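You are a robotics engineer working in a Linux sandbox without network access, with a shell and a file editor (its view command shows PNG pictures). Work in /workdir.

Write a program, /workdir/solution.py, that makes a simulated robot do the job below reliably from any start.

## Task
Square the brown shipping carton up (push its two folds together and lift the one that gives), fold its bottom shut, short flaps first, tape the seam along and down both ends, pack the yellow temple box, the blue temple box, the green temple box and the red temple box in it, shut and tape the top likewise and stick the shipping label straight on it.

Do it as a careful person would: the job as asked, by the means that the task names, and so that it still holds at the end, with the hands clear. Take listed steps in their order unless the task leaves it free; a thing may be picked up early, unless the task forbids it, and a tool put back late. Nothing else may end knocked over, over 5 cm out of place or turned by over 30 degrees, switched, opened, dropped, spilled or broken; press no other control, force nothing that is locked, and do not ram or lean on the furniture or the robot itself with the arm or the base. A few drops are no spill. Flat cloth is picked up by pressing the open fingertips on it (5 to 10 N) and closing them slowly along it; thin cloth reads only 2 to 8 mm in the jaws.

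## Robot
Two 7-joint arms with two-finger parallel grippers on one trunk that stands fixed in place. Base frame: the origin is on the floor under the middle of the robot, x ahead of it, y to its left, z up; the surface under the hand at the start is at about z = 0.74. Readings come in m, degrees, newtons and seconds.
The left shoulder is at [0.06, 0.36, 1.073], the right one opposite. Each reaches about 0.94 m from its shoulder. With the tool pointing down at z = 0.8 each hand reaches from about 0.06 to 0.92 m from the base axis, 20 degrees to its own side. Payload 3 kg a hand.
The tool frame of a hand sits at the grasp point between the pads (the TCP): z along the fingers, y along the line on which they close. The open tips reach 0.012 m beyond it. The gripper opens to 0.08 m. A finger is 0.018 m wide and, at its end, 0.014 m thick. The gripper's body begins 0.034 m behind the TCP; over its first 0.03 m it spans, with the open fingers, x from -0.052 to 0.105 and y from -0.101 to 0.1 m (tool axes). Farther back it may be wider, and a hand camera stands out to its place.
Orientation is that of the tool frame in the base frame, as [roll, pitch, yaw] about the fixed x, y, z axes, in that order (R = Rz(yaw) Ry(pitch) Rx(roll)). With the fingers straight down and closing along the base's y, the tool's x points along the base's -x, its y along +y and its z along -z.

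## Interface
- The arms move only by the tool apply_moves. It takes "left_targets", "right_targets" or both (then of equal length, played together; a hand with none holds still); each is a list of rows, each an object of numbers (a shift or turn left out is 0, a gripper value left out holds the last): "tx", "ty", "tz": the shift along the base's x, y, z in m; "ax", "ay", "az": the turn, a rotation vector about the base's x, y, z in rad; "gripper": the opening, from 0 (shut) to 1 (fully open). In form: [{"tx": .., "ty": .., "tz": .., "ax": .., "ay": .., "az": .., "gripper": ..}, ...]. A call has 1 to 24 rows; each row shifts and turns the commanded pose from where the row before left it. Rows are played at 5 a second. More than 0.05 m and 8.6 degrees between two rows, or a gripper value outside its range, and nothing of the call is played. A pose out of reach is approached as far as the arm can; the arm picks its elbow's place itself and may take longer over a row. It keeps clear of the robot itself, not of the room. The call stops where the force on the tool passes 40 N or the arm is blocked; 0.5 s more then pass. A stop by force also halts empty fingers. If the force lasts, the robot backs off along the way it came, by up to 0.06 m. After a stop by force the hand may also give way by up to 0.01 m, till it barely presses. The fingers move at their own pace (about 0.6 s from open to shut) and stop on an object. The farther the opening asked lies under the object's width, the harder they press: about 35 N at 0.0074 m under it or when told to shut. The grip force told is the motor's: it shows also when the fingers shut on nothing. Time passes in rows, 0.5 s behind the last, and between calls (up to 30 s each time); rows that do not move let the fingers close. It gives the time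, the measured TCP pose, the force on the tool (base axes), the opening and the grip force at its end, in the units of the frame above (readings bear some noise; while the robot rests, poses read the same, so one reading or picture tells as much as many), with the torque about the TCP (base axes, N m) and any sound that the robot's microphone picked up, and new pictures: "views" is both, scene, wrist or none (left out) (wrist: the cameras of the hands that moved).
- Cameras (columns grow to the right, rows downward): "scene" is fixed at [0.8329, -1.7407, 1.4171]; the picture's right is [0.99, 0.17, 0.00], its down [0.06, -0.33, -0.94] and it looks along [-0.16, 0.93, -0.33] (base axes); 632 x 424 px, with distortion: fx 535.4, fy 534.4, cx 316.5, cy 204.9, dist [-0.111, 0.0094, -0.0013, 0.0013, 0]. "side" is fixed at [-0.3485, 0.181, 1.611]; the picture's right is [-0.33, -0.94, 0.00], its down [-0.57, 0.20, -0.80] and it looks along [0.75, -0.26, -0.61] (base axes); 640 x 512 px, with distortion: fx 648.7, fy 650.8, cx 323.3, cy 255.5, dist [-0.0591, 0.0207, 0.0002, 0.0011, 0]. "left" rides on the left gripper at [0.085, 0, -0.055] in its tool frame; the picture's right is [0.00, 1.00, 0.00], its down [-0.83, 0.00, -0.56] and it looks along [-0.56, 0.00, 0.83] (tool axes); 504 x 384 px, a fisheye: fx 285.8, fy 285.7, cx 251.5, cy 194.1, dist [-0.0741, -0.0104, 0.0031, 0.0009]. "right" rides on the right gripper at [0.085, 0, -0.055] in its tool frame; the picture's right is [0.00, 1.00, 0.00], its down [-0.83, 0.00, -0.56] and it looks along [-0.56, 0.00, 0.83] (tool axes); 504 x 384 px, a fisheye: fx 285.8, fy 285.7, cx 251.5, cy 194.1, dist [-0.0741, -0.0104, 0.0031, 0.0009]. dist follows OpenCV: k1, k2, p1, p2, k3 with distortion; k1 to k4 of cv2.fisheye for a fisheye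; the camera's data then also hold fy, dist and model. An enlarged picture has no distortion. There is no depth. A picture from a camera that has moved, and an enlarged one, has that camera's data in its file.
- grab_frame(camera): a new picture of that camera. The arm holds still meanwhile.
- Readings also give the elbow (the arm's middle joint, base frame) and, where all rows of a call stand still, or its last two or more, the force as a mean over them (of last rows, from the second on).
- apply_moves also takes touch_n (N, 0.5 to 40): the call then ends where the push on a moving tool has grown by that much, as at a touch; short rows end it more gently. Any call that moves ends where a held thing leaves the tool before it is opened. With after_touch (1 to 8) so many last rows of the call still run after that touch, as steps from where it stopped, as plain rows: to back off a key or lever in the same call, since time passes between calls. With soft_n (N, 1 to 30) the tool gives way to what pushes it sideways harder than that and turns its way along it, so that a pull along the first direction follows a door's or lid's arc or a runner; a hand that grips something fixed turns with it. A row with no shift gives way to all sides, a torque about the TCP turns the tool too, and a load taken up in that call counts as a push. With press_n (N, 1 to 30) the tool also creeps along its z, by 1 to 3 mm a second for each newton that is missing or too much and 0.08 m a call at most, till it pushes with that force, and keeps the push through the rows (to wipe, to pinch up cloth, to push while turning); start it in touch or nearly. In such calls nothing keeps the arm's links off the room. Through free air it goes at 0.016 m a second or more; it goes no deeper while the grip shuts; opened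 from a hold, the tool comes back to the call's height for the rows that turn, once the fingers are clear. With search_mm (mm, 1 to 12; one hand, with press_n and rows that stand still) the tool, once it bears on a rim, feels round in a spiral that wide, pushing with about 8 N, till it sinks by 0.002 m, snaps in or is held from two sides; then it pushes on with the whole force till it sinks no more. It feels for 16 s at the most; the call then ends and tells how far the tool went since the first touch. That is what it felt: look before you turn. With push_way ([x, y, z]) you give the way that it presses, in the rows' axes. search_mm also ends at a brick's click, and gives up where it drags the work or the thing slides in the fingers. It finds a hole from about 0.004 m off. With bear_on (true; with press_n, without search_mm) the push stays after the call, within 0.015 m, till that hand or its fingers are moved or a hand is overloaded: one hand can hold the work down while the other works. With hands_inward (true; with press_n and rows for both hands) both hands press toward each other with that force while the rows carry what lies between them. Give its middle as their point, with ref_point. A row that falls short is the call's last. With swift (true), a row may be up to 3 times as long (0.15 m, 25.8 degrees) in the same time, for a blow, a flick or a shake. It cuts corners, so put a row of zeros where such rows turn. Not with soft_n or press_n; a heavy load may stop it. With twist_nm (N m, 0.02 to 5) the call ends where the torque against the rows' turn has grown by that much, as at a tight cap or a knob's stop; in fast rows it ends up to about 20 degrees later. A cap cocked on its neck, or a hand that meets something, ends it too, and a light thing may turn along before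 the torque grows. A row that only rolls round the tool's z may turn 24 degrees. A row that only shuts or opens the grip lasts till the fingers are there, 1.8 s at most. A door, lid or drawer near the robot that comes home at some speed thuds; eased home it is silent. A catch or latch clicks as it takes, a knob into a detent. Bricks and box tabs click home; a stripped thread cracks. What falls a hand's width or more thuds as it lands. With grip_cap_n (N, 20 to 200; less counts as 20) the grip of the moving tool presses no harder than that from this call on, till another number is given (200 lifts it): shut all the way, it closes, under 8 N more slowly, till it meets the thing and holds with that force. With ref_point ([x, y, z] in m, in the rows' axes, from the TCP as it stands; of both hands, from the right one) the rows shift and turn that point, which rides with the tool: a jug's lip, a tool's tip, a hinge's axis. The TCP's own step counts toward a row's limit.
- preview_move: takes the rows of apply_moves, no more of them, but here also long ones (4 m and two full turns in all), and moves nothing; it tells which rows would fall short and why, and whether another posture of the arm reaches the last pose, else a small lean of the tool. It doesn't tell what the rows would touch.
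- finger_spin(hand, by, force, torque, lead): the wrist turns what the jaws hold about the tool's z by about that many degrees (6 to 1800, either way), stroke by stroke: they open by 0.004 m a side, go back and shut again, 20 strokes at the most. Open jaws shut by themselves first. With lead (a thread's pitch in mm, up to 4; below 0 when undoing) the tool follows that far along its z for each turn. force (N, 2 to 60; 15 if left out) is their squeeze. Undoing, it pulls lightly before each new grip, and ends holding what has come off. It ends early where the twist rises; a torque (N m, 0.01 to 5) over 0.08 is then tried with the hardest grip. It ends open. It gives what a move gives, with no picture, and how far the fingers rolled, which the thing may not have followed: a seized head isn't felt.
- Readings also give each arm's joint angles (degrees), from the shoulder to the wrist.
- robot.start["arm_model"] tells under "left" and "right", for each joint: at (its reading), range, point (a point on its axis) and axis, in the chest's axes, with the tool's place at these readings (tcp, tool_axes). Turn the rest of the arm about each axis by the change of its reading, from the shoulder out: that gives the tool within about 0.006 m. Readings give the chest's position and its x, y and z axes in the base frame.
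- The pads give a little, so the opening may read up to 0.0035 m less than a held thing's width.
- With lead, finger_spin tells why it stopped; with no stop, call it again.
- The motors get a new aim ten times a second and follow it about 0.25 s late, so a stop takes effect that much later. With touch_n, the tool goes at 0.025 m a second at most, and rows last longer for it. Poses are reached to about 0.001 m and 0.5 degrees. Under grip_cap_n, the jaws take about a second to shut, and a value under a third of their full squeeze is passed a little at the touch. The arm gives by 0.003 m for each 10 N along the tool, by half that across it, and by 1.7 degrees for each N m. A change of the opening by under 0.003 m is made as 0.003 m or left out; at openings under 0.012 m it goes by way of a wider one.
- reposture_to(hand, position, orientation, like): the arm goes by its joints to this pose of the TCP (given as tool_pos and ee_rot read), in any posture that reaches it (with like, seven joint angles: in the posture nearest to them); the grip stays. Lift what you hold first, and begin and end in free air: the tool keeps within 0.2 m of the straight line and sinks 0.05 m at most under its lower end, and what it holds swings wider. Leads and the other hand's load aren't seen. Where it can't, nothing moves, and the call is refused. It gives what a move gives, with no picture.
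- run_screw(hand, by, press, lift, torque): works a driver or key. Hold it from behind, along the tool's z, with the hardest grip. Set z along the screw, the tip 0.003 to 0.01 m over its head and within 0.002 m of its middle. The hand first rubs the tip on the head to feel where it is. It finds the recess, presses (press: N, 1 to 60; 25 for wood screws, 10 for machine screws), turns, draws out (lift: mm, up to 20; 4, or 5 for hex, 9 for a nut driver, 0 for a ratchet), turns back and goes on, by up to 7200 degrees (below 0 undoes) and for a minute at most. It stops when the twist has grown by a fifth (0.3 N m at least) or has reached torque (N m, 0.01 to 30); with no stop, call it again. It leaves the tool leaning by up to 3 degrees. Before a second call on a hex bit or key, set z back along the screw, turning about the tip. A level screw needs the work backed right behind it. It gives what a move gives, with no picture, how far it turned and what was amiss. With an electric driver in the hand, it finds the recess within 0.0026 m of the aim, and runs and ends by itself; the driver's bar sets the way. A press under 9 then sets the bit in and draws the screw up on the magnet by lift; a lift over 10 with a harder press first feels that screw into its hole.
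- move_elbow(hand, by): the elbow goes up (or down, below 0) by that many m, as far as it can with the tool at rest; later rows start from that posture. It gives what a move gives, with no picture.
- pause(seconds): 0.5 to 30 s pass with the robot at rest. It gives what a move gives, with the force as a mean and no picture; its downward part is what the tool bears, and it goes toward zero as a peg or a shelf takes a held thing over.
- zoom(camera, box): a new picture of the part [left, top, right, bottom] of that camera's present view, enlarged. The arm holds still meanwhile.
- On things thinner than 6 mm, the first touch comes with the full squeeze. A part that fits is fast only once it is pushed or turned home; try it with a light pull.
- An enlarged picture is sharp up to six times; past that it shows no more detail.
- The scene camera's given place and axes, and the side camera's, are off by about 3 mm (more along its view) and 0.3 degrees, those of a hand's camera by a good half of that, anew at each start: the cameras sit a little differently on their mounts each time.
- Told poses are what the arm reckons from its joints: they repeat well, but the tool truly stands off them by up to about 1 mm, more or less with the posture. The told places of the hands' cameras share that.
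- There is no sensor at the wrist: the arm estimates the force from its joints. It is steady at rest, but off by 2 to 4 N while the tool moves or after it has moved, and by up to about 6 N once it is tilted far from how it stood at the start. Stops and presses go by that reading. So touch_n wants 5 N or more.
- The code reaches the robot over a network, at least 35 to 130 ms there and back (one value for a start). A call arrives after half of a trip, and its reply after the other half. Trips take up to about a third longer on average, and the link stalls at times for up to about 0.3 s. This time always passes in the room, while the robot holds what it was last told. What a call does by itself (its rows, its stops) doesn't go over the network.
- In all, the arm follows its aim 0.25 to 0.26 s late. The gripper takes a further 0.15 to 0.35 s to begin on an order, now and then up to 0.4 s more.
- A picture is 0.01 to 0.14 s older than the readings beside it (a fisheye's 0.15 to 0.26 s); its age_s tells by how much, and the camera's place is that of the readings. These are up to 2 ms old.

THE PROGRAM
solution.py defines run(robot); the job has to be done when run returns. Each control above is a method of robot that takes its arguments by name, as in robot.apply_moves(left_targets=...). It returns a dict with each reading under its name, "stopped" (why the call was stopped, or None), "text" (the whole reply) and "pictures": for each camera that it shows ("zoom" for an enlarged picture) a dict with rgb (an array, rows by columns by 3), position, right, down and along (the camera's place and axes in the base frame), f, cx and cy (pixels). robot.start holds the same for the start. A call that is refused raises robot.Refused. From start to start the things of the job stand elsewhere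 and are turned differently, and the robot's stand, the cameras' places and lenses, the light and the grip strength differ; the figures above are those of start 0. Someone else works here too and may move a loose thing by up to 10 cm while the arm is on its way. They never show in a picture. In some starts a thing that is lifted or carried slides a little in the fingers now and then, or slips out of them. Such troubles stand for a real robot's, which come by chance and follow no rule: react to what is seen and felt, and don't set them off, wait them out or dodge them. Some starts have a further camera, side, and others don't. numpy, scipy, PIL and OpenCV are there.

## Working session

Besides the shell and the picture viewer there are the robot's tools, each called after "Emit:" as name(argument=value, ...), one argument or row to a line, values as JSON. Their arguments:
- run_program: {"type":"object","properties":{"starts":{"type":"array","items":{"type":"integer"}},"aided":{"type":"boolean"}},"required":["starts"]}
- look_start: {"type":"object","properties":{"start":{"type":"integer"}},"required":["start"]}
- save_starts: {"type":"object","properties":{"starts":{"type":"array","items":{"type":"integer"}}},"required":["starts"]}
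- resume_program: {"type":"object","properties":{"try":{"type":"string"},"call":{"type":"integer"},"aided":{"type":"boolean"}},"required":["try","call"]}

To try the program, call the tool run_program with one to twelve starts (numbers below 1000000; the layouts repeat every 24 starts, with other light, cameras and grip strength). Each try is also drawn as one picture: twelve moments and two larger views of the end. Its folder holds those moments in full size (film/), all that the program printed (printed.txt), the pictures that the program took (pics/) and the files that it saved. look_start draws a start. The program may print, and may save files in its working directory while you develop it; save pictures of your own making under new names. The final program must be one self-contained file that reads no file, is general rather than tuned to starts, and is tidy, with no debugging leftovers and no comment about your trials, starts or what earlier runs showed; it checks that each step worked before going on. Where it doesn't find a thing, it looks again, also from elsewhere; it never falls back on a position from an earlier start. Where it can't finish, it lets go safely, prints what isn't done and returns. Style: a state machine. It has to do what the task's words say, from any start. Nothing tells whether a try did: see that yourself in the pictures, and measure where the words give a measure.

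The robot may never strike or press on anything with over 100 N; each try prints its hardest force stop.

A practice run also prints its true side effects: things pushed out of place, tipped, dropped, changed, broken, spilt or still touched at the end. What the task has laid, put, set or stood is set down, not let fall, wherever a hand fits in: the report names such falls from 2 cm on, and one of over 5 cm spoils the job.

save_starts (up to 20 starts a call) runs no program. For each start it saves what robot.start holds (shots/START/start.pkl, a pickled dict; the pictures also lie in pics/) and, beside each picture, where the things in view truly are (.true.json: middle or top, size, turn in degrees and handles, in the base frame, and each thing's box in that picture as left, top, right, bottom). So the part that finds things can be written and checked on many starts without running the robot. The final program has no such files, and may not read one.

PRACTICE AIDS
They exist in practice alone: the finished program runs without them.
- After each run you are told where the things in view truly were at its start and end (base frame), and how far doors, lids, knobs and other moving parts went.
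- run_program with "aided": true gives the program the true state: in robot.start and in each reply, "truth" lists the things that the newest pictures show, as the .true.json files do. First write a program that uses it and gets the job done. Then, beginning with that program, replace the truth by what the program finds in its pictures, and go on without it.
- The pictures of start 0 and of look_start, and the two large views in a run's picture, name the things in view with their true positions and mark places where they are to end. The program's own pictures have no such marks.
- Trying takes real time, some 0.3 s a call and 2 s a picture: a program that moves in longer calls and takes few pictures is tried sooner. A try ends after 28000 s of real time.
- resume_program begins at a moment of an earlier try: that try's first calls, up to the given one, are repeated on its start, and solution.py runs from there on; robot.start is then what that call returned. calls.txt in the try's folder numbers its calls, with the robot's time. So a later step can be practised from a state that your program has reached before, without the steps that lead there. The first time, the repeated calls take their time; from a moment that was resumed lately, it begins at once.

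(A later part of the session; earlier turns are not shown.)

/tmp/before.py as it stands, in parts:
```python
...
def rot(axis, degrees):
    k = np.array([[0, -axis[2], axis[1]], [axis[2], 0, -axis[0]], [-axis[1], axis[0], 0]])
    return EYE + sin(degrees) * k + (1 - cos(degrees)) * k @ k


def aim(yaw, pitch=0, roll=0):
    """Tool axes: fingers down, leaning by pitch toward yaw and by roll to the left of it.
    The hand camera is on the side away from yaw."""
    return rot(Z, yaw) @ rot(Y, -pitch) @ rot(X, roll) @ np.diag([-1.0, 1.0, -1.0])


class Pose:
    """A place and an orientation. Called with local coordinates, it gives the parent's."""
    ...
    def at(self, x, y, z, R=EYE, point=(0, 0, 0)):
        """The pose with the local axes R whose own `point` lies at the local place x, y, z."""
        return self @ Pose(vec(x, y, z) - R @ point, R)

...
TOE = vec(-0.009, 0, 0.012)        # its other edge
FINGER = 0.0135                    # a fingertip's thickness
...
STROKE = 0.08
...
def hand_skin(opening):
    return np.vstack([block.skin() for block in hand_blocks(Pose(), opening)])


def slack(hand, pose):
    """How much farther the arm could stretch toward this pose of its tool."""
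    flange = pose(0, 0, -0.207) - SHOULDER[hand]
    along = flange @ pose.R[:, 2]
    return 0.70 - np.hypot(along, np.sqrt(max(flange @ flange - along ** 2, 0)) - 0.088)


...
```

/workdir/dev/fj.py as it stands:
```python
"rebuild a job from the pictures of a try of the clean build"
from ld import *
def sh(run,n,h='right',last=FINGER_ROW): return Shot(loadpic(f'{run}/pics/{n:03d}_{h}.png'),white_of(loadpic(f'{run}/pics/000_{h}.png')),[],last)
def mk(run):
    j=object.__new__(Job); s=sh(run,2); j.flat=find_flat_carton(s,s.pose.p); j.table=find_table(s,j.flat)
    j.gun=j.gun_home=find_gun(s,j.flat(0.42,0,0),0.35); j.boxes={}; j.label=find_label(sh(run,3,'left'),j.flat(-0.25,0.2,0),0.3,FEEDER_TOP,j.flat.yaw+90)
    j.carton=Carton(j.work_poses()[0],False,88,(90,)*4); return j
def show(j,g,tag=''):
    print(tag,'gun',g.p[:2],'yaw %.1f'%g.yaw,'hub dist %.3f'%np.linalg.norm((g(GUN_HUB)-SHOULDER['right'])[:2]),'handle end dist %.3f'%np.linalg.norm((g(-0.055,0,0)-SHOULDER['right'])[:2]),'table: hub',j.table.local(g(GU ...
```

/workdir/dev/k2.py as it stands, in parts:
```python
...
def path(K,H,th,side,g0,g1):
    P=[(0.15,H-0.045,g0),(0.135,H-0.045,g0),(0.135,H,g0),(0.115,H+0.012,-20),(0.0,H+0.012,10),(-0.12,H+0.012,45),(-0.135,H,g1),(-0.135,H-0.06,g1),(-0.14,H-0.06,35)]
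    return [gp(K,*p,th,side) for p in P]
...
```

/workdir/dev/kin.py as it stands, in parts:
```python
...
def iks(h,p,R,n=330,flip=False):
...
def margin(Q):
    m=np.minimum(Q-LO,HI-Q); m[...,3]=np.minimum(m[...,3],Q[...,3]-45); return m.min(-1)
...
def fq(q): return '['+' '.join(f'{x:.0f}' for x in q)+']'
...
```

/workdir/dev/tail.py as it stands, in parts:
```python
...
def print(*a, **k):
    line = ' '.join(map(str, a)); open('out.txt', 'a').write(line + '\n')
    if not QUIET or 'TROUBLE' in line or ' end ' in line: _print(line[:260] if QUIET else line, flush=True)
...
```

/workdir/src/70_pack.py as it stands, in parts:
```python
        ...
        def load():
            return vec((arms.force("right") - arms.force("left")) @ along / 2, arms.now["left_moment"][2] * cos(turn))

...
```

```bash
cd /workdir; grep -n "shift_gun\|gun y\|take_gun\|tidy_gun" runs/110_start222/out.txt | cut -c1-140; sed -n '96,128p' runs/110_start222/log.txt | cut -c1-250 | grep -v grab_frame; cat runs/109_start222/printed.txt | cut -c1-220 | head -5
```

```text
15:  86 gun y54 moved[-3 -1 0] slack-154 s0.88 
16:86 take_gun t=193 real=364
17:86 shift_gun t=193 real=364
19:  97 gun y52 moved[11 -40 0] slack-145 s0.86 
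20:97 take_gun t=217 real=418
21:97 shift_gun t=217 real=418
23:  108 gun y51 moved[-49 -64 0] slack-79 s0.81 
24:108 take_gun t=242 real=469
25:108 shift_gun t=242 real=469
26:  114 gun y19 moved[-87 -65 0] slack15 s0.75 
27:114 take_gun t=252 real=492
110:341 end bring_back real=1302 ['fold its top', 'tape its top', 'put the tape gun back', 'stick the label on straight'] {'take_gun': 4, 'p
96 apply_moves t=216.8 r[875 -506 1022] F[1 -1 0] w79.9 q[-10 46 -0 62 3 52 -7] E[341 -412 1232]    | Kb90 Kt2 Fb90 Lb90 Lw88 Rb90  cart[-5 -7] -0.2
98 apply_moves t=218.5 r[875 -507 1022] F[1 -0 0] w79.9 q[-10 46 -0 62 3 51 -7] E[340 -412 1232]    | Kb90 Kt2 Fb90 Lb90 Lw88 Rb90  cart[-5 -7] -0.2
99 reposture_to t=221.6 r[932 -474 940] F[0 2 0] w79.9 q[-7 58 -5 62 98 35 75] E[369 -405 1170]    | Kb90 Kt2 Fb90 Lb90 Lw88 Rb90  cart[-4 -7] -0.2
100 apply_moves t=224.9 r[951 -476 817] F[2 2 -0] w79.9 q[-8 84 -5 34 96 34 79] E[379 -412 1025]    | Kb90 Kt2 Fb90 Lb90 Lw88 Rb90  cart[-4 -7] -0.2
101 apply_moves t=227.4 r[952 -476 811] F[1 2 1] w79.9 q[-14 87 16 31 73 28 81] E[376 -417 1011]  stopped in row 6 (right hand): the force on the tool changed by as much as was asked; the commanded pose now lies on the row's line, as far along as the
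102 apply_moves t=229.8 r[883 -453 811] F[0 2 2] w79.9 q[-28 67 30 70 93 21 48] E[360 -474 1132]    | Kb87 Fb88 Lb90 Lw88 Rb90  cart[-5 -8] -0.2
103 apply_moves t=232.7 r[884 -452 961] F[0 2 -1] w79.9 q[-29 49 29 80 86 20 64] E[330 -462 1226]    | Kb87 Kt2 Fb88 Lb90 Lw88 Rb90  cart[-5 -8] -0.2
104 reposture_to t=235.8 r[500 -500 1120] F[2 -1 -1] w79.9 q[-18 -17 0 130 0 67 -38] E[47 -355 1399]    | Kb87 Kt2 Fb88 Lb90 Lw88 Rb90  cart[-5 -8] -0.2
105 apply_moves t=236.8 l[630 -188 976] F[3 2 -2] w48.3 q[35 39 18 94 54 -4 -65] E[259 192 1270]    | Kb60 Kt2 Fb65 Lb89 Lw88 Rb89  cart[-5 -8] -0.2
106 apply_moves t=238.8 l[631 -188 943] F[0 6 17] w47.9 q[29 44 25 93 53 -8 -69] E[281 196 1249]    | Kb90 Kt2 Fb90 Lb90 Lw88 Rb90  cart[-5 -8] -0.2
107 apply_moves t=241.7 r[866 -545 1022] F[1 0 -1] w79.9 q[-13 46 -0 63 4 51 -10] E[337 -426 1233]    | Kb90 Kt2 Fb90 Lb90 Lw88 Rb90  cart[-5 -8] -0.2
109 apply_moves t=244.1 r[874 -626 844] F[0 0 0] w79.9 q[-33 66 23 66 14 19 -52] E[344 -509 1135]    | Kb90 Kt2 Fb90 Lb90 Lw88 Rb90  cart[-5 -8] -0.2
110 apply_moves t=245.7 r[874 -625 774] F[1 -0 -0] w79.9 q[-32 76 23 58 13 17 -54] E[352 -505 1079]    | Kb90 Kt2 Fb90 Lb90 Lw88 Rb90  cart[-5 -8] -0.2
111 apply_moves t=248.4 r[784 -541 774] F[1 0 0] w79.9 q[-41 60 32 98 16 -5 -58] E[322 -529 1172]    | Kb90 Kt2 Fb90 Lb90 Lw88 Rb90  cart[-5 -6] 0.8
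112 apply_moves t=250.0 r[767 -552 842] F[1 -1 -1] w79.9 q[-45 49 34 106 17 -2 -56] E[292 -528 1229]    | Kb90 Kt2 Fb90 Lb90 Lw88 Rb90  cart[-4 -7] 0.8
113 apply_moves t=251.9 r[808 -520 1022] F[1 0 -2] w79.9 q[-10 32 -3 87 6 42 -11] E[291 -406 1299]    | Kb90 Kt2 Fb90 Lb90 Lw88 Rb90  cart[-4 -7] 0.8
115 reposture_to t=256.1 r[873 -539 863] F[-0 1 -1] w79.9 q[13 69 -47 64 78 51 112] E[380 -349 1136]    | Kb90 Kt2 Fb90 Lb90 Lw88 Rb90  cart[-4 -7] 0.8
117 apply_moves t=258.6 r[872 -537 774] F[0 0 -0] w50.0 q[9 77 -42 58 80 46 109] E[386 -365 1084]    | Kb90 Fb90 Lb90 Lw88 Rb90  cart[-4 -7] 0.8
118 apply_moves t=259.9 r[872 -538 773] F[0 0 0] w21.8 q[9 77 -42 57 80 46 109] E[386 -366 1082]    | Kb90 Fb90 Lb90 Lw88 Rb90  cart[-4 -7] 0.8
119 apply_moves t=262.3 r[852 -544 873] F[1 0 -4] w21.8 q[15 64 -47 72 78 51 107] E[374 -340 1161]    | Kb90 Fb90 Lb90 Lw88 Rb90  cart[-4 -7] 0.8
121 reposture_to t=264.3 r[819 -513 1020] F[1 0 -5] w21.8 q[15 47 -48 74 65 70 91] E[336 -350 1246]    | Kb90 Kt2 Fb90 Lb90 Lw88 Rb90  cart[-4 -7] 0.8
122 reposture_to t=266.7 r[768 -511 1070] F[2 0 -4] w21.8 q[-27 33 10 75 24 73 84] E[283 -455 1292]    | Kb90 Fb90 Lb90 Lw88 Rb90  cart[-4 -7] 0.8
123 reposture_to t=268.7 r[768 -512 1069] F[1 0 -4] w21.8 q[-29 58 30 33 1 106 64] E[348 -474 1177]    | Kb90 Fb90 Lb90 Lw88 Rb90  cart[-4 -7] 0.8
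124 reposture_to t=272.2 r[882 -552 1056] F[0 2 -3] w21.8 q[-40 80 61 27 17 74 -26] E[351 -507 1089]    | Kb90 Fb90 Lb90 Lw88 Rb90  cart[-4 -7] 0.8
125 apply_moves t=274.1 r[875 -544 962] F[1 3 -5] w21.8 q[-45 76 52 47 27 63 -42] E[330 -542 1097]    | Kb90 Fb90 Lb90 Lw88 Rb90  cart[-4 -7] 0.8
126 apply_moves t=275.3 r[868 -533 962] F[1 3 -5] w21.8 q[-48 74 52 55 29 60 -44] E[320 -553 1114]    | Kb90 Fb90 Lb90 Lw88 Rb90  cart[-4 -7] 0.8
128 apply_moves t=277.1 r[864 -527 962] F[1 2 -5] w21.8 q[-50 72 53 59 29 58 -45] E[315 -558 1123] rip   | Kb90 Kt2 Fb90 Lb90 Lw88 Rb90  cart[-4 -7] 0.8
shift_gun: the tape gun is out of reach
shift_gun: stopped in row 3 (right hand): the force on the tool passed its limit at 67 N (the readings are from after the stop); the commanded pose is now the measured one
shift_gun: the tape gun is out of reach
shift_gun: the tape gun is out of reach
shift_gun: the tape gun is out of reach
```

```bash
cd /workdir; sed -n '84,96p' runs/110_start222/log.txt | cut -c1-330 | grep -v grab_frame; sed -n '80,125p' runs/109_start222/calls.txt | tr '\n' ';'; ls runs/109_start222/pics | grep png | tr '\n' ' '; python3 - <<'E'
import pickle,sys
sys.path.insert(0,'dev')
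d=pickle.load(open('shots/0/start.pkl','rb')) if __import__('os').path.exists('shots/0/start.pkl') else None
if d:
    for j in d['arm_model']['right']['joints'] if 'joints' in d['arm_model']['right'] else []: print(j)
    print({k:v for k,v in d['arm_model']['right'].items() if k!='joints'})
E
ls dev
```

```text
85 apply_moves t=193.1 r[876 -509 1021] F[1 -0 0] w79.9 q[-11 47 0 62 2 52 -7] E[342 -413 1229]    | Kb90 Kt4 Fb90 Lb90 Lw88 Rb90  cart[-5 -4] -0.2
87 apply_moves t=195.6 r[876 -509 1021] F[1 -0 0] w79.9 q[-11 47 0 62 2 52 -7] E[342 -413 1229]    | Kb90 Kt4 Fb90 Lb90 Lw88 Rb90  cart[-5 -4] -0.2
88 reposture_to t=198.6 r[904 -604 933] F[1 2 0] w79.9 q[-16 59 -5 62 98 34 74] E[359 -451 1167]    | Kb90 Kt4 Fb90 Lb90 Lw88 Rb90  cart[-5 -4] -0.2
89 apply_moves t=201.3 r[925 -610 809] F[-1 1 -1] w79.9 q[-17 90 -8 25 93 34 85] E[360 -460 992]    | Kb90 Kt4 Fb90 Lb90 Lw88 Rb90  cart[-5 -4] -0.2
90 apply_moves t=203.7 r[922 -609 798] F[-0 1 5] w79.9 q[-10 93 -34 26 120 38 84] E[359 -461 988]   right hand out of reach, approached as far as the arm can: row 8 (row 8: joint 2 at its end (1 is at the shoulder); short by 0.003 m and 0.0 degrees) | Kb90 Kt4 Fb90 Lb90 Lw88 Rb90  cart[-5 -4] -0.2
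91 apply_moves t=205.2 r[902 -640 796] F[0 2 1] w79.9 q[-13 82 -19 41 113 39 74] E[369 -461 1038]    | Kb90 Fb90 Lb90 Lw88 Rb90  cart[-5 -4] -0.2
92 apply_moves t=208.0 r[894 -638 946] F[1 2 -1] w79.9 q[-10 59 -19 63 106 40 77] E[361 -441 1170]    | Kb90 Kt4 Fb90 Lb90 Lw88 Rb90  cart[-5 -4] -0.2
93 reposture_to t=211.5 r[500 -500 1120] F[0 -1 -1] w79.9 q[-17 -17 -0 130 -0 67 -38] E[48 -357 1399]    | Kb90 Kt4 Fb90 Lb90 Lw88 Rb90  cart[-5 -4] -0.2
94 apply_moves t=212.5 l[630 -188 968] F[2 2 -0] w48.3 q[34 40 18 94 55 -4 -67] E[262 191 1266]    | Kb67 Kt2 Fb70 Lb89 Lw88 Rb89  cart[-5 -8] -0.2
95 apply_moves t=214.1 l[630 -187 943] F[1 2 15] w48.3 q[30 44 24 93 54 -8 -70] E[279 194 1250]    | Kb90 Kt2 Fb90 Lb90 Lw88 Rb90  cart[-5 -7] -0.2
96 apply_moves t=216.8 r[875 -506 1022] F[1 -1 0] w79.9 q[-10 46 -0 62 3 52 -7] E[341 -412 1232]    | Kb90 Kt2 Fb90 Lb90 Lw88 Rb90  cart[-5 -7] -0.2
80 176.5 s apply_moves;81 178.3 s apply_moves;82 179.2 s apply_moves;83 181.2 s apply_moves;84 181.2 s grab_frame;85 185.6 s apply_moves;86 185.7 s grab_frame;87 190.2 s apply_moves;88 193.9 s reposture_to;89 194.7 s apply_moves;90 196.0 s apply_moves;91 197.8 s apply_moves;92 197.9 s grab_frame;93 201.5 s apply_moves;94 201.6 s grab_frame;95 203.6 s apply_moves;96 206.5 s reposture_to;97 209.2 s apply_moves;98 212.5 s apply_moves;99 213.6 s apply_moves;100 214.4 s apply_moves;101 218.3 s reposture_to;102 219.1 s apply_moves;103 220.6 s apply_moves;104 222.4 s apply_moves;105 222.5 s grab_frame;106 226.2 s apply_moves;107 226.3 s grab_frame;108 231.8 s apply_moves;109 235.4 s reposture_to;110 236.2 s apply_moves;111 237.5 s apply_moves;112 239.3 s apply_moves;113 239.4 s grab_frame;114 242.9 s apply_moves;115 242.9 s grab_frame;116 247.2 s apply_moves;117 251.1 s reposture_to;118 251.9 s apply_moves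;119 253.2 s apply_moves;120 255.0 s apply_moves;121 255.1 s grab_frame;122 259.0 s apply_moves;123 259.0 s grab_frame;124 263.5 s apply_moves;125 268.0 s reposture_to;000_left.png 000_right.png 000_scene.png 000_side.png 002_right.png 003_left.png 006_left.png 007_right.png 021_left.png 022_right.png 042_left.png 043_right.png 045_left.png 061_left.png 062_right.png 077_left.png 078_right.png 090_left.png 091_right.png 108_right.png 110_right.png 117_right.png 120_right.png 132_right.png 135_right.png 142_right.png 144_right.png 151_right.png 153_right.png 160_right.png 162_right.png 169_right.png 171_right.png 178_right.png 180_right.png 187_right.png 189_right.png {'at': [-0.52, -16.1, 4.76, 143.68, 1.7, 52.41, 2.99], 'range': [[-164.0, 164.0], [-99.0, 99.0], [-164.0, 164.0], [6.0, 174.0], [-164.0, 164.0], [-33.0, 179.0], [-209.0, 119.0]], 'point': [[0.06, -0.36, 0.0], [0.06, -0.36, 0.0], [-0.0276, -0.3592, 0.3036], [0.0514, -0.3531, 0.3264], [0.4053, -0.3319, 0.1573], [0.4053, -0.3319, 0.1573], [0.4931, -0.3272, 0.0503]], 'axis': [[0.0, 0.0, 1.0], [0.0091, 1.0, 0.0], [-0.2773, 0.0025, 0.9608], [-0.0708, 0.9972, -0.023], [0.791, 0.042, -0.6104], [-0.0527, 0.9986, 0.0004], [-0.0005, 0.0004, -1.0]], 'slides': [False, False, False, False, False, False, False], 'tcp': [0.4931, -0.3271, -0.0497], 'tool_axes': [[-1.0, -0.0006, 0.0005], [-0.0006, 1.0, 0.0004], [-0.0005, 0.0004, -1.0]]}
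__pycache__
calls.py
col.py
exp_label.py
f1.py
f2.py
f3.py
f4.py
f5.py
fj.py
g1.py
g10.py
g11.py
g12.py
g12b.py
g2.py
g3.py
g4.py
g5.py
g6.py
g7.py
g8.py
g9.py
gs.py
gt.py
ih.py
ins.py
ins2.py
ins3.py
k1.py
k2.py
k3.py
k4.py
kin.py
l1.py
l2.py
last.sh
lay.pkl
lay.py
ld.py
lib0.py
m.png
mock.py
mos.py
ov1.py
ov2.py
p1.py
piv.py
plan.py
q1.py
s1.py
s2.py
s3.py
s4.py
s5.py
seq.py
t1.py
t2.py
tab.py
tab2.py
tab3.py
tab4.py
tail.py
to.py
top.py
v1.py
v2.py
vb.py
vs.py
vt.py
w1.py
w2.py
w3.py
w4.py
x.txt
```

```bash
cd /workdir; cat dev/kin.py dev/ld.py; cat src/10_geometry.py | sed -n 1,134p | grep -n "def \|^[A-Z_]* = "; grep -n "def aim" -A8 src/10_geometry.py; head -30 dev/g12.py
```

```text
from lib0 import *
LO=A(-164,-99,-164,6,-164,-33,-209); HI=A(164,99,164,174,164,179,119)
SH={'right':A(0.06,-0.36,1.073),'left':A(0.06,0.36,1.073)}
MIR=np.diag([1.,-1,1])
def Rzs(a):
    c,s=np.cos(a),np.sin(a); o,l=np.zeros_like(a),np.ones_like(a)
    return np.stack([c,-s,o,s,c,o,o,o,l],-1).reshape(a.shape+(3,3))
def Rys(a):
    c,s=np.cos(a),np.sin(a); o,l=np.zeros_like(a),np.ones_like(a)
    return np.stack([c,o,s,o,l,o,-s,o,c],-1).reshape(a.shape+(3,3))
def chain(h,q):
    "points: shoulder, upper, elbow, fore, wrist, o7, tcp; R"
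    q=np.radians(np.atleast_2d(A(q))); R=Rzs(q[:,0])@Rys(q[:,1]); P=[np.zeros((len(q),3))]
    P.append(R@A(0,0,.316)); R=R@Rzs(q[:,2]); P.append(P[-1]+R@A(.0825,0,0)); R=R@Rys(q[:,3])
    P.append(P[-1]+R@A(-.0825,0,0.08)); P.append(P[-1]+R@A(0,0,.304)); R=R@Rzs(q[:,4])@Rys(q[:,5])
    P.append(P[-1]+R@A(-.088,0,0)); R=R@Rzs(q[:,6]); P.append(P[-1]+R@A(0,0,.207))
    P=np.stack(P,1)
    if h=='left': P=P@MIR; R=MIR@R@MIR
    return P+SH[h],R
def iks(h,p,R,n=330,flip=False):
    "all postures (degrees) within the joint ranges"
    d=A(p)-SH[h]
    if h=='left': d=MIR@d; R=MIR@R@MIR
    q7=np.radians(np.linspace(LO[6],HI[6],n)); R6=R@Rzs(-q7)
    W=d-0.207*R[:,2]+0.088*R6[:,:,0]
    a,b=np.hypot(.0825,.316),np.hypot(.0825,.384)
    c=((W**2).sum(1)-a*a-b*b)/(2*a*b); ok=np.abs(c)<1
    q4=np.arccos(np.clip(c,-1,1))+np.arctan2(.0825,.316)+np.arctan2(.0825,.384)
    w4=Rys(-q4)@A(.0825,0,.316)+A(-.0825,0,.384)
    e=np.einsum('nji,nj->ni',R6,W); r=np.hypot(e[:,0],e[:,2]); ok&=np.abs(w4[:,2])<r
    out=[]
    for s in(1,-1):
        q6=-np.arctan2(e[:,0],e[:,2])+s*np.arccos(np.clip(w4[:,2]/r,-1,1))
        q5=np.arctan2(-e[:,1]*np.sign(w4[:,0]),(e[:,0]*np.cos(q6)+e[:,2]*np.sin(q6))*np.sign(w4[:,0]))
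        R3=R6@Rys(-q6)@Rzs(-q5)@Rys(-q4)
        q2=np.arccos(np.clip(R3[:,2,2],-1,1)); q1=np.arctan2(R3[:,1,2],R3[:,0,2]); q3=np.arctan2(R3[:,2,1],-R3[:,2,0])
        for f in(0,1):
            Q=np.column_stack([q1+f*np.pi,q2*(1-2*f),q3+f*np.pi,q4,q5,q6,q7])
            Q[:,:6]=(Q[:,:6]+np.pi)%(2*np.pi)-np.pi
            Q=np.degrees(Q[ok]); out.append(Q[((Q>LO)&(Q<HI)).all(1)])
    return np.vstack(out)
def margin(Q):
    m=np.minimum(Q-LO,HI-Q); m[...,3]=np.minimum(m[...,3],Q[...,3]-45); return m.min(-1)
def dense(W,step=0.03,ang=6):
    out=[W[0]]
    for (p,R),(q,S) in zip(W[:-1],W[1:]):
        rv=Rot.from_matrix(S@R.T).as_rotvec(); k=int(max(1,np.ceil(np.linalg.norm(q-p)/step),np.ceil(np.degrees(np.linalg.norm(rv))/ang)))
        out+=[(p+(q-p)*i/k,Rot.from_rotvec(rv*i/k).as_matrix()@R) for i in range(1,k+1)]
    return out
def best_path(h,W,jump=18,q0=None,score=None):
    "max-min joint margin along a path"
    D=dense(W); back=[]; QS=[]
    for k,(p,R) in enumerate(D):
        Q=iks(h,p,R); Q=Q[np.abs(Q[:,0])<110]
        if k==0 and q0 is not None and len(Q): Q=Q[[np.abs(Q-q0).sum(1).argmin()]]
        if not len(Q): return -1,f'unreachable {k}/{len(D)}'
        m=margin(Q) if score is None else score(Q,k/len(D))
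        if k==0: v=m; c=np.zeros(len(Q))
        else:
            d=np.abs(Q[:,None]-QS[-1][None]).max(2)
            t=np.where(d<jump,np.minimum(v[None],m[:,None]),-99); cc=c[None]+d**2*1e-4
            i=(t-cc).argmax(1); r=np.arange(len(Q)); v=t[r,i]; c=cc[r,i]; back.append(i)
            if v.max()<-90: return -1,f'broken {k}/{len(D)}'
        QS.append(Q)
    i=(v-c).argmax(); m=v[i]; P=[QS[-1][i]]
    for k in range(len(D)-2,-1,-1): i=back[k][i]; P.append(QS[k][i])
    return m,A(P[::-1])
def track(h,W,q0):
    "nearest-posture tracking, like a local controller"
    q=A(q0); P=[]
    for p,R in dense(W,0.015,3):
        Q=iks(h,p,R,n=660)
        if not len(Q): return -1,A(P)
        d=((Q-q)**2).sum(1); i=d.argmin()
        if P and d[i]>35**2: return -2,A(P)
        q=Q[i]; P.append(q)
    return margin(A(P)).min(),A(P)
def fq(q): return '['+' '.join(f'{x:.0f}' for x in q)+']'
def wrist_axes(h,q):
    "wrist centre, forearm direction, joint-6 axis (as in the unmirrored right arm)"
    P=chain(h,q)[0][0]; q=np.radians(np.atleast_2d(A(q))); R=(Rzs(q[:,0])@Rys(q[:,1])@Rzs(q[:,2])@Rys(q[:,3])@Rzs(q[:,4]))[0]
    if h=='left': R=MIR@R@MIR
    return P[4],R[:,2],R[:,1]
"load the built sources without the dev tail; helpers to load pictures and states"
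import glob,json,pickle,sys,os
sys.path.insert(0,'/workdir/dev')
exec(''.join(open(f).read() for f in sorted(glob.glob('/workdir/src/[1-9]*.py'))))
np.set_printoptions(precision=3,suppress=True,linewidth=200)
def loadpic(f):
    d=json.load(open(f[:-4]+'.json')); d['rgb']=cv2.imread(f)[:,:,::-1].copy(); return d
def loadshot(f,last_row=FINGER_ROW):
    run=os.path.dirname(f); cam=f[:-4].split('_')[-1]; st=sorted(glob.glob(run+'/../st_*.pkl'))[0]
    return Shot(loadpic(f),pickle.load(open(st,'rb'))[3]['white'][cam],[],last_row)
def thaw(x):
    if isinstance(x,tuple) and len(x)==3 and isinstance(x[0],str) and x[0]=='obj':
        o=object.__new__(globals()[x[1]]); o.__dict__.update(thaw(x[2])); return o
    return {k:thaw(v) for k,v in x.items()} if isinstance(x,dict) else [thaw(v) for v in x] if isinstance(x,list) else x
def loadjob(pat):
    n,state,d,ad=pickle.load(open(sorted(glob.glob(pat))[-1],'rb')); j=object.__new__(Job); j.__dict__.update(thaw(d))
    j.arms=object.__new__(Arms); j.arms.__dict__.update(thaw(ad)); return j
16:TABLE_Z = 0.74
17:SHOULDER = {"left": np.array([0.06, 0.36, 1.073]), "right": np.array([0.06, -0.36, 1.073])}
18:OTHER = {"left": "right", "right": "left"}
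30:def vec(*values):
34:def unit(v):
38:def sin(degrees):
42:def cos(degrees):
46:def bearing(v):
50:def wrap(angle, period=360):
54:def rot(axis, degrees):
59:def aim(yaw, pitch=0, roll=0):
68:    def __init__(self, p=(0, 0, 0), R=EYE):
71:    def __call__(self, *point):
74:    def __matmul__(self, inner):
77:    def local(self, points):
80:    def inverse(self):
83:    def at(self, x, y, z, R=EYE, point=(0, 0, 0)):
87:    def moved(self, shift):
91:    def yaw(self):
95:def on_table(x, y, yaw, height=0.0):
99:def turn_between(a, b):
103:def between(a, b, share):
107:CORNERS = np.array(list(itertools.product((0, 1), repeat=3)))
113:    def __init__(self, pose, low, high):
116:    def corners(self):
119:    def distance(self, points):
125:    def skin(self, spacing=0.012):
131:def cylinder(pose, x, y, radius, half):
59:def aim(yaw, pitch=0, roll=0):
60-    """Tool axes: fingers down, leaning by pitch toward yaw and by roll to the left of it.
61-    The hand camera is on the side away from yaw."""
62-    return rot(Z, yaw) @ rot(Y, -pitch) @ rot(X, roll) @ np.diag([-1.0, 1.0, -1.0])
63-
64-
65-class Pose:
66-    """A place and an orientation. Called with local coordinates, it gives the parent's."""
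67-
exec(open("/workdir/dev/lay.py").read())
T=rot(Z,-45)[:2,:2]
for s in range(24):
    L=layout(s); tr=L['tr']; f=lambda n: (np.round(np.array(tr[n]['centre'][:2])@T,3), tr[n]['yaw']) if n in tr else None
    print(s, f('shipping label'), 'carton', f('brown shipping carton') or (L['flat'] and (np.round(L['flat'].p[:2]@T,3), round(L['flat'].yaw))), 'gun', L['gun'] and np.round(L['gun'].p[:2]@T,2))
```

```bash
cd /workdir; cat > dev/tw.py <<'E'
import kin
from fj import *
def reach(R,pt,z=0.792):
    lo,hi=0.8,1.0
    for _ in range(10):
        d=(lo+hi)/2; P=Pose().at(0.06+d,-0.36,z,R,pt); Q=kin.iks('right',P.p,P.R,n=165)
        Q=Q[(np.abs(Q[:,0])<90)&(Q[:,1]<93)&(Q[:,5]>-26)&(Q[:,6]<112)&(Q[:,3]>20)] if len(Q) else Q
        if len(Q): lo=d; best=Q[kin.margin(Q).argmax()]; bp=P
        else: hi=d
    return (lo,best,bp) if lo>0.8 else (0,None,None)
pt=TOE+Y*(STROKE+FINGER)/2
for pitch in (35,45,55,67,75,82):
    R=aim(215,-pitch)@rot(Z,5); d,q,P=reach(R,pt)
    print(pitch,'%.3f'%d,kin.fq(q),'slack %.3f'%slack('right',P),'low %.3f'%(P(hand_skin(STROKE))[:,2].min()-0.792))
res=[]
for yaw in range(170,260,10):
  for pitch in (45,55,62,67,75):
    for spin in (0,5,10,15):
        R=aim(yaw,-pitch)@rot(Z,spin); d,q,P=reach(R,pt)
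        if d: res.append((d,yaw,pitch,spin,kin.fq(q),round(slack('right',P),3),round(P(hand_skin(STROKE))[:,2].min()-0.792,3)))
for r in sorted(res,reverse=True)[:14]: print(r)
E
cd dev; time python3 tw.py
```

```text
35 0.901 [-20 93 65 36 -52 42 -207] slack -0.015 low -0.000
45 0.913 [14 86 -41 35 92 43 111] slack -0.013 low -0.000
55 0.927 [-8 89 29 29 28 26 111] slack -0.019 low -0.002
67 0.932 [-10 93 38 27 43 24 89] slack -0.018 low -0.016
75 0.933 [9 92 -39 29 137 43 75] slack -0.018 low -0.025
82 0.933 [6 92 -29 29 139 46 65] slack -0.018 low -0.033
(0.9333984375, 210, 75, 0, '[12 93 -40 29 142 38 69]', np.float64(-0.018), np.float64(-0.027))
(0.933203125, 210, 75, 5, '[12 93 -43 30 144 38 75]', np.float64(-0.018), np.float64(-0.025))
(0.9326171875, 210, 75, 10, '[10 92 -35 28 137 36 79]', np.float64(-0.018), np.float64(-0.024))
(0.9320312500000001, 210, 75, 15, '[11 92 -39 29 140 37 85]', np.float64(-0.018), np.float64(-0.021))
(0.9318359375, 210, 67, 0, '[-8 92 37 28 48 18 83]', np.float64(-0.017), np.float64(-0.018))
(0.931640625, 210, 62, 0, '[-10 93 42 29 26 17 99]', np.float64(-0.018), np.float64(-0.012))
(0.9314453125, 220, 67, 0, '[-13 93 43 29 37 29 83]', np.float64(-0.018), np.float64(-0.018))
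(0.93125, 220, 75, 0, '[6 92 -32 28 128 48 69]', np.float64(-0.018), np.float64(-0.027))
(0.9310546875000001, 220, 75, 5, '[7 92 -37 29 133 49 75]', np.float64(-0.018), np.float64(-0.025))
(0.9310546875000001, 210, 67, 5, '[-12 93 48 31 34 15 91]', np.float64(-0.017), np.float64(-0.016))
(0.9306640625, 220, 75, 10, '[8 93 -41 29 136 50 81]', np.float64(-0.018), np.float64(-0.024))
(0.9306640625, 220, 67, 5, '[-14 93 45 29 33 29 89]', np.float64(-0.018), np.float64(-0.016))
(0.9306640625, 220, 62, 0, '[-12 93 44 28 25 29 93]', np.float64(-0.019), np.float64(-0.012))
(0.9306640625, 210, 62, 5, '[-9 93 42 29 25 17 105]', np.float64(-0.019), np.float64(-0.01))
real	0m1.851s
user	0m1.777s
sys	0m0.119s
```

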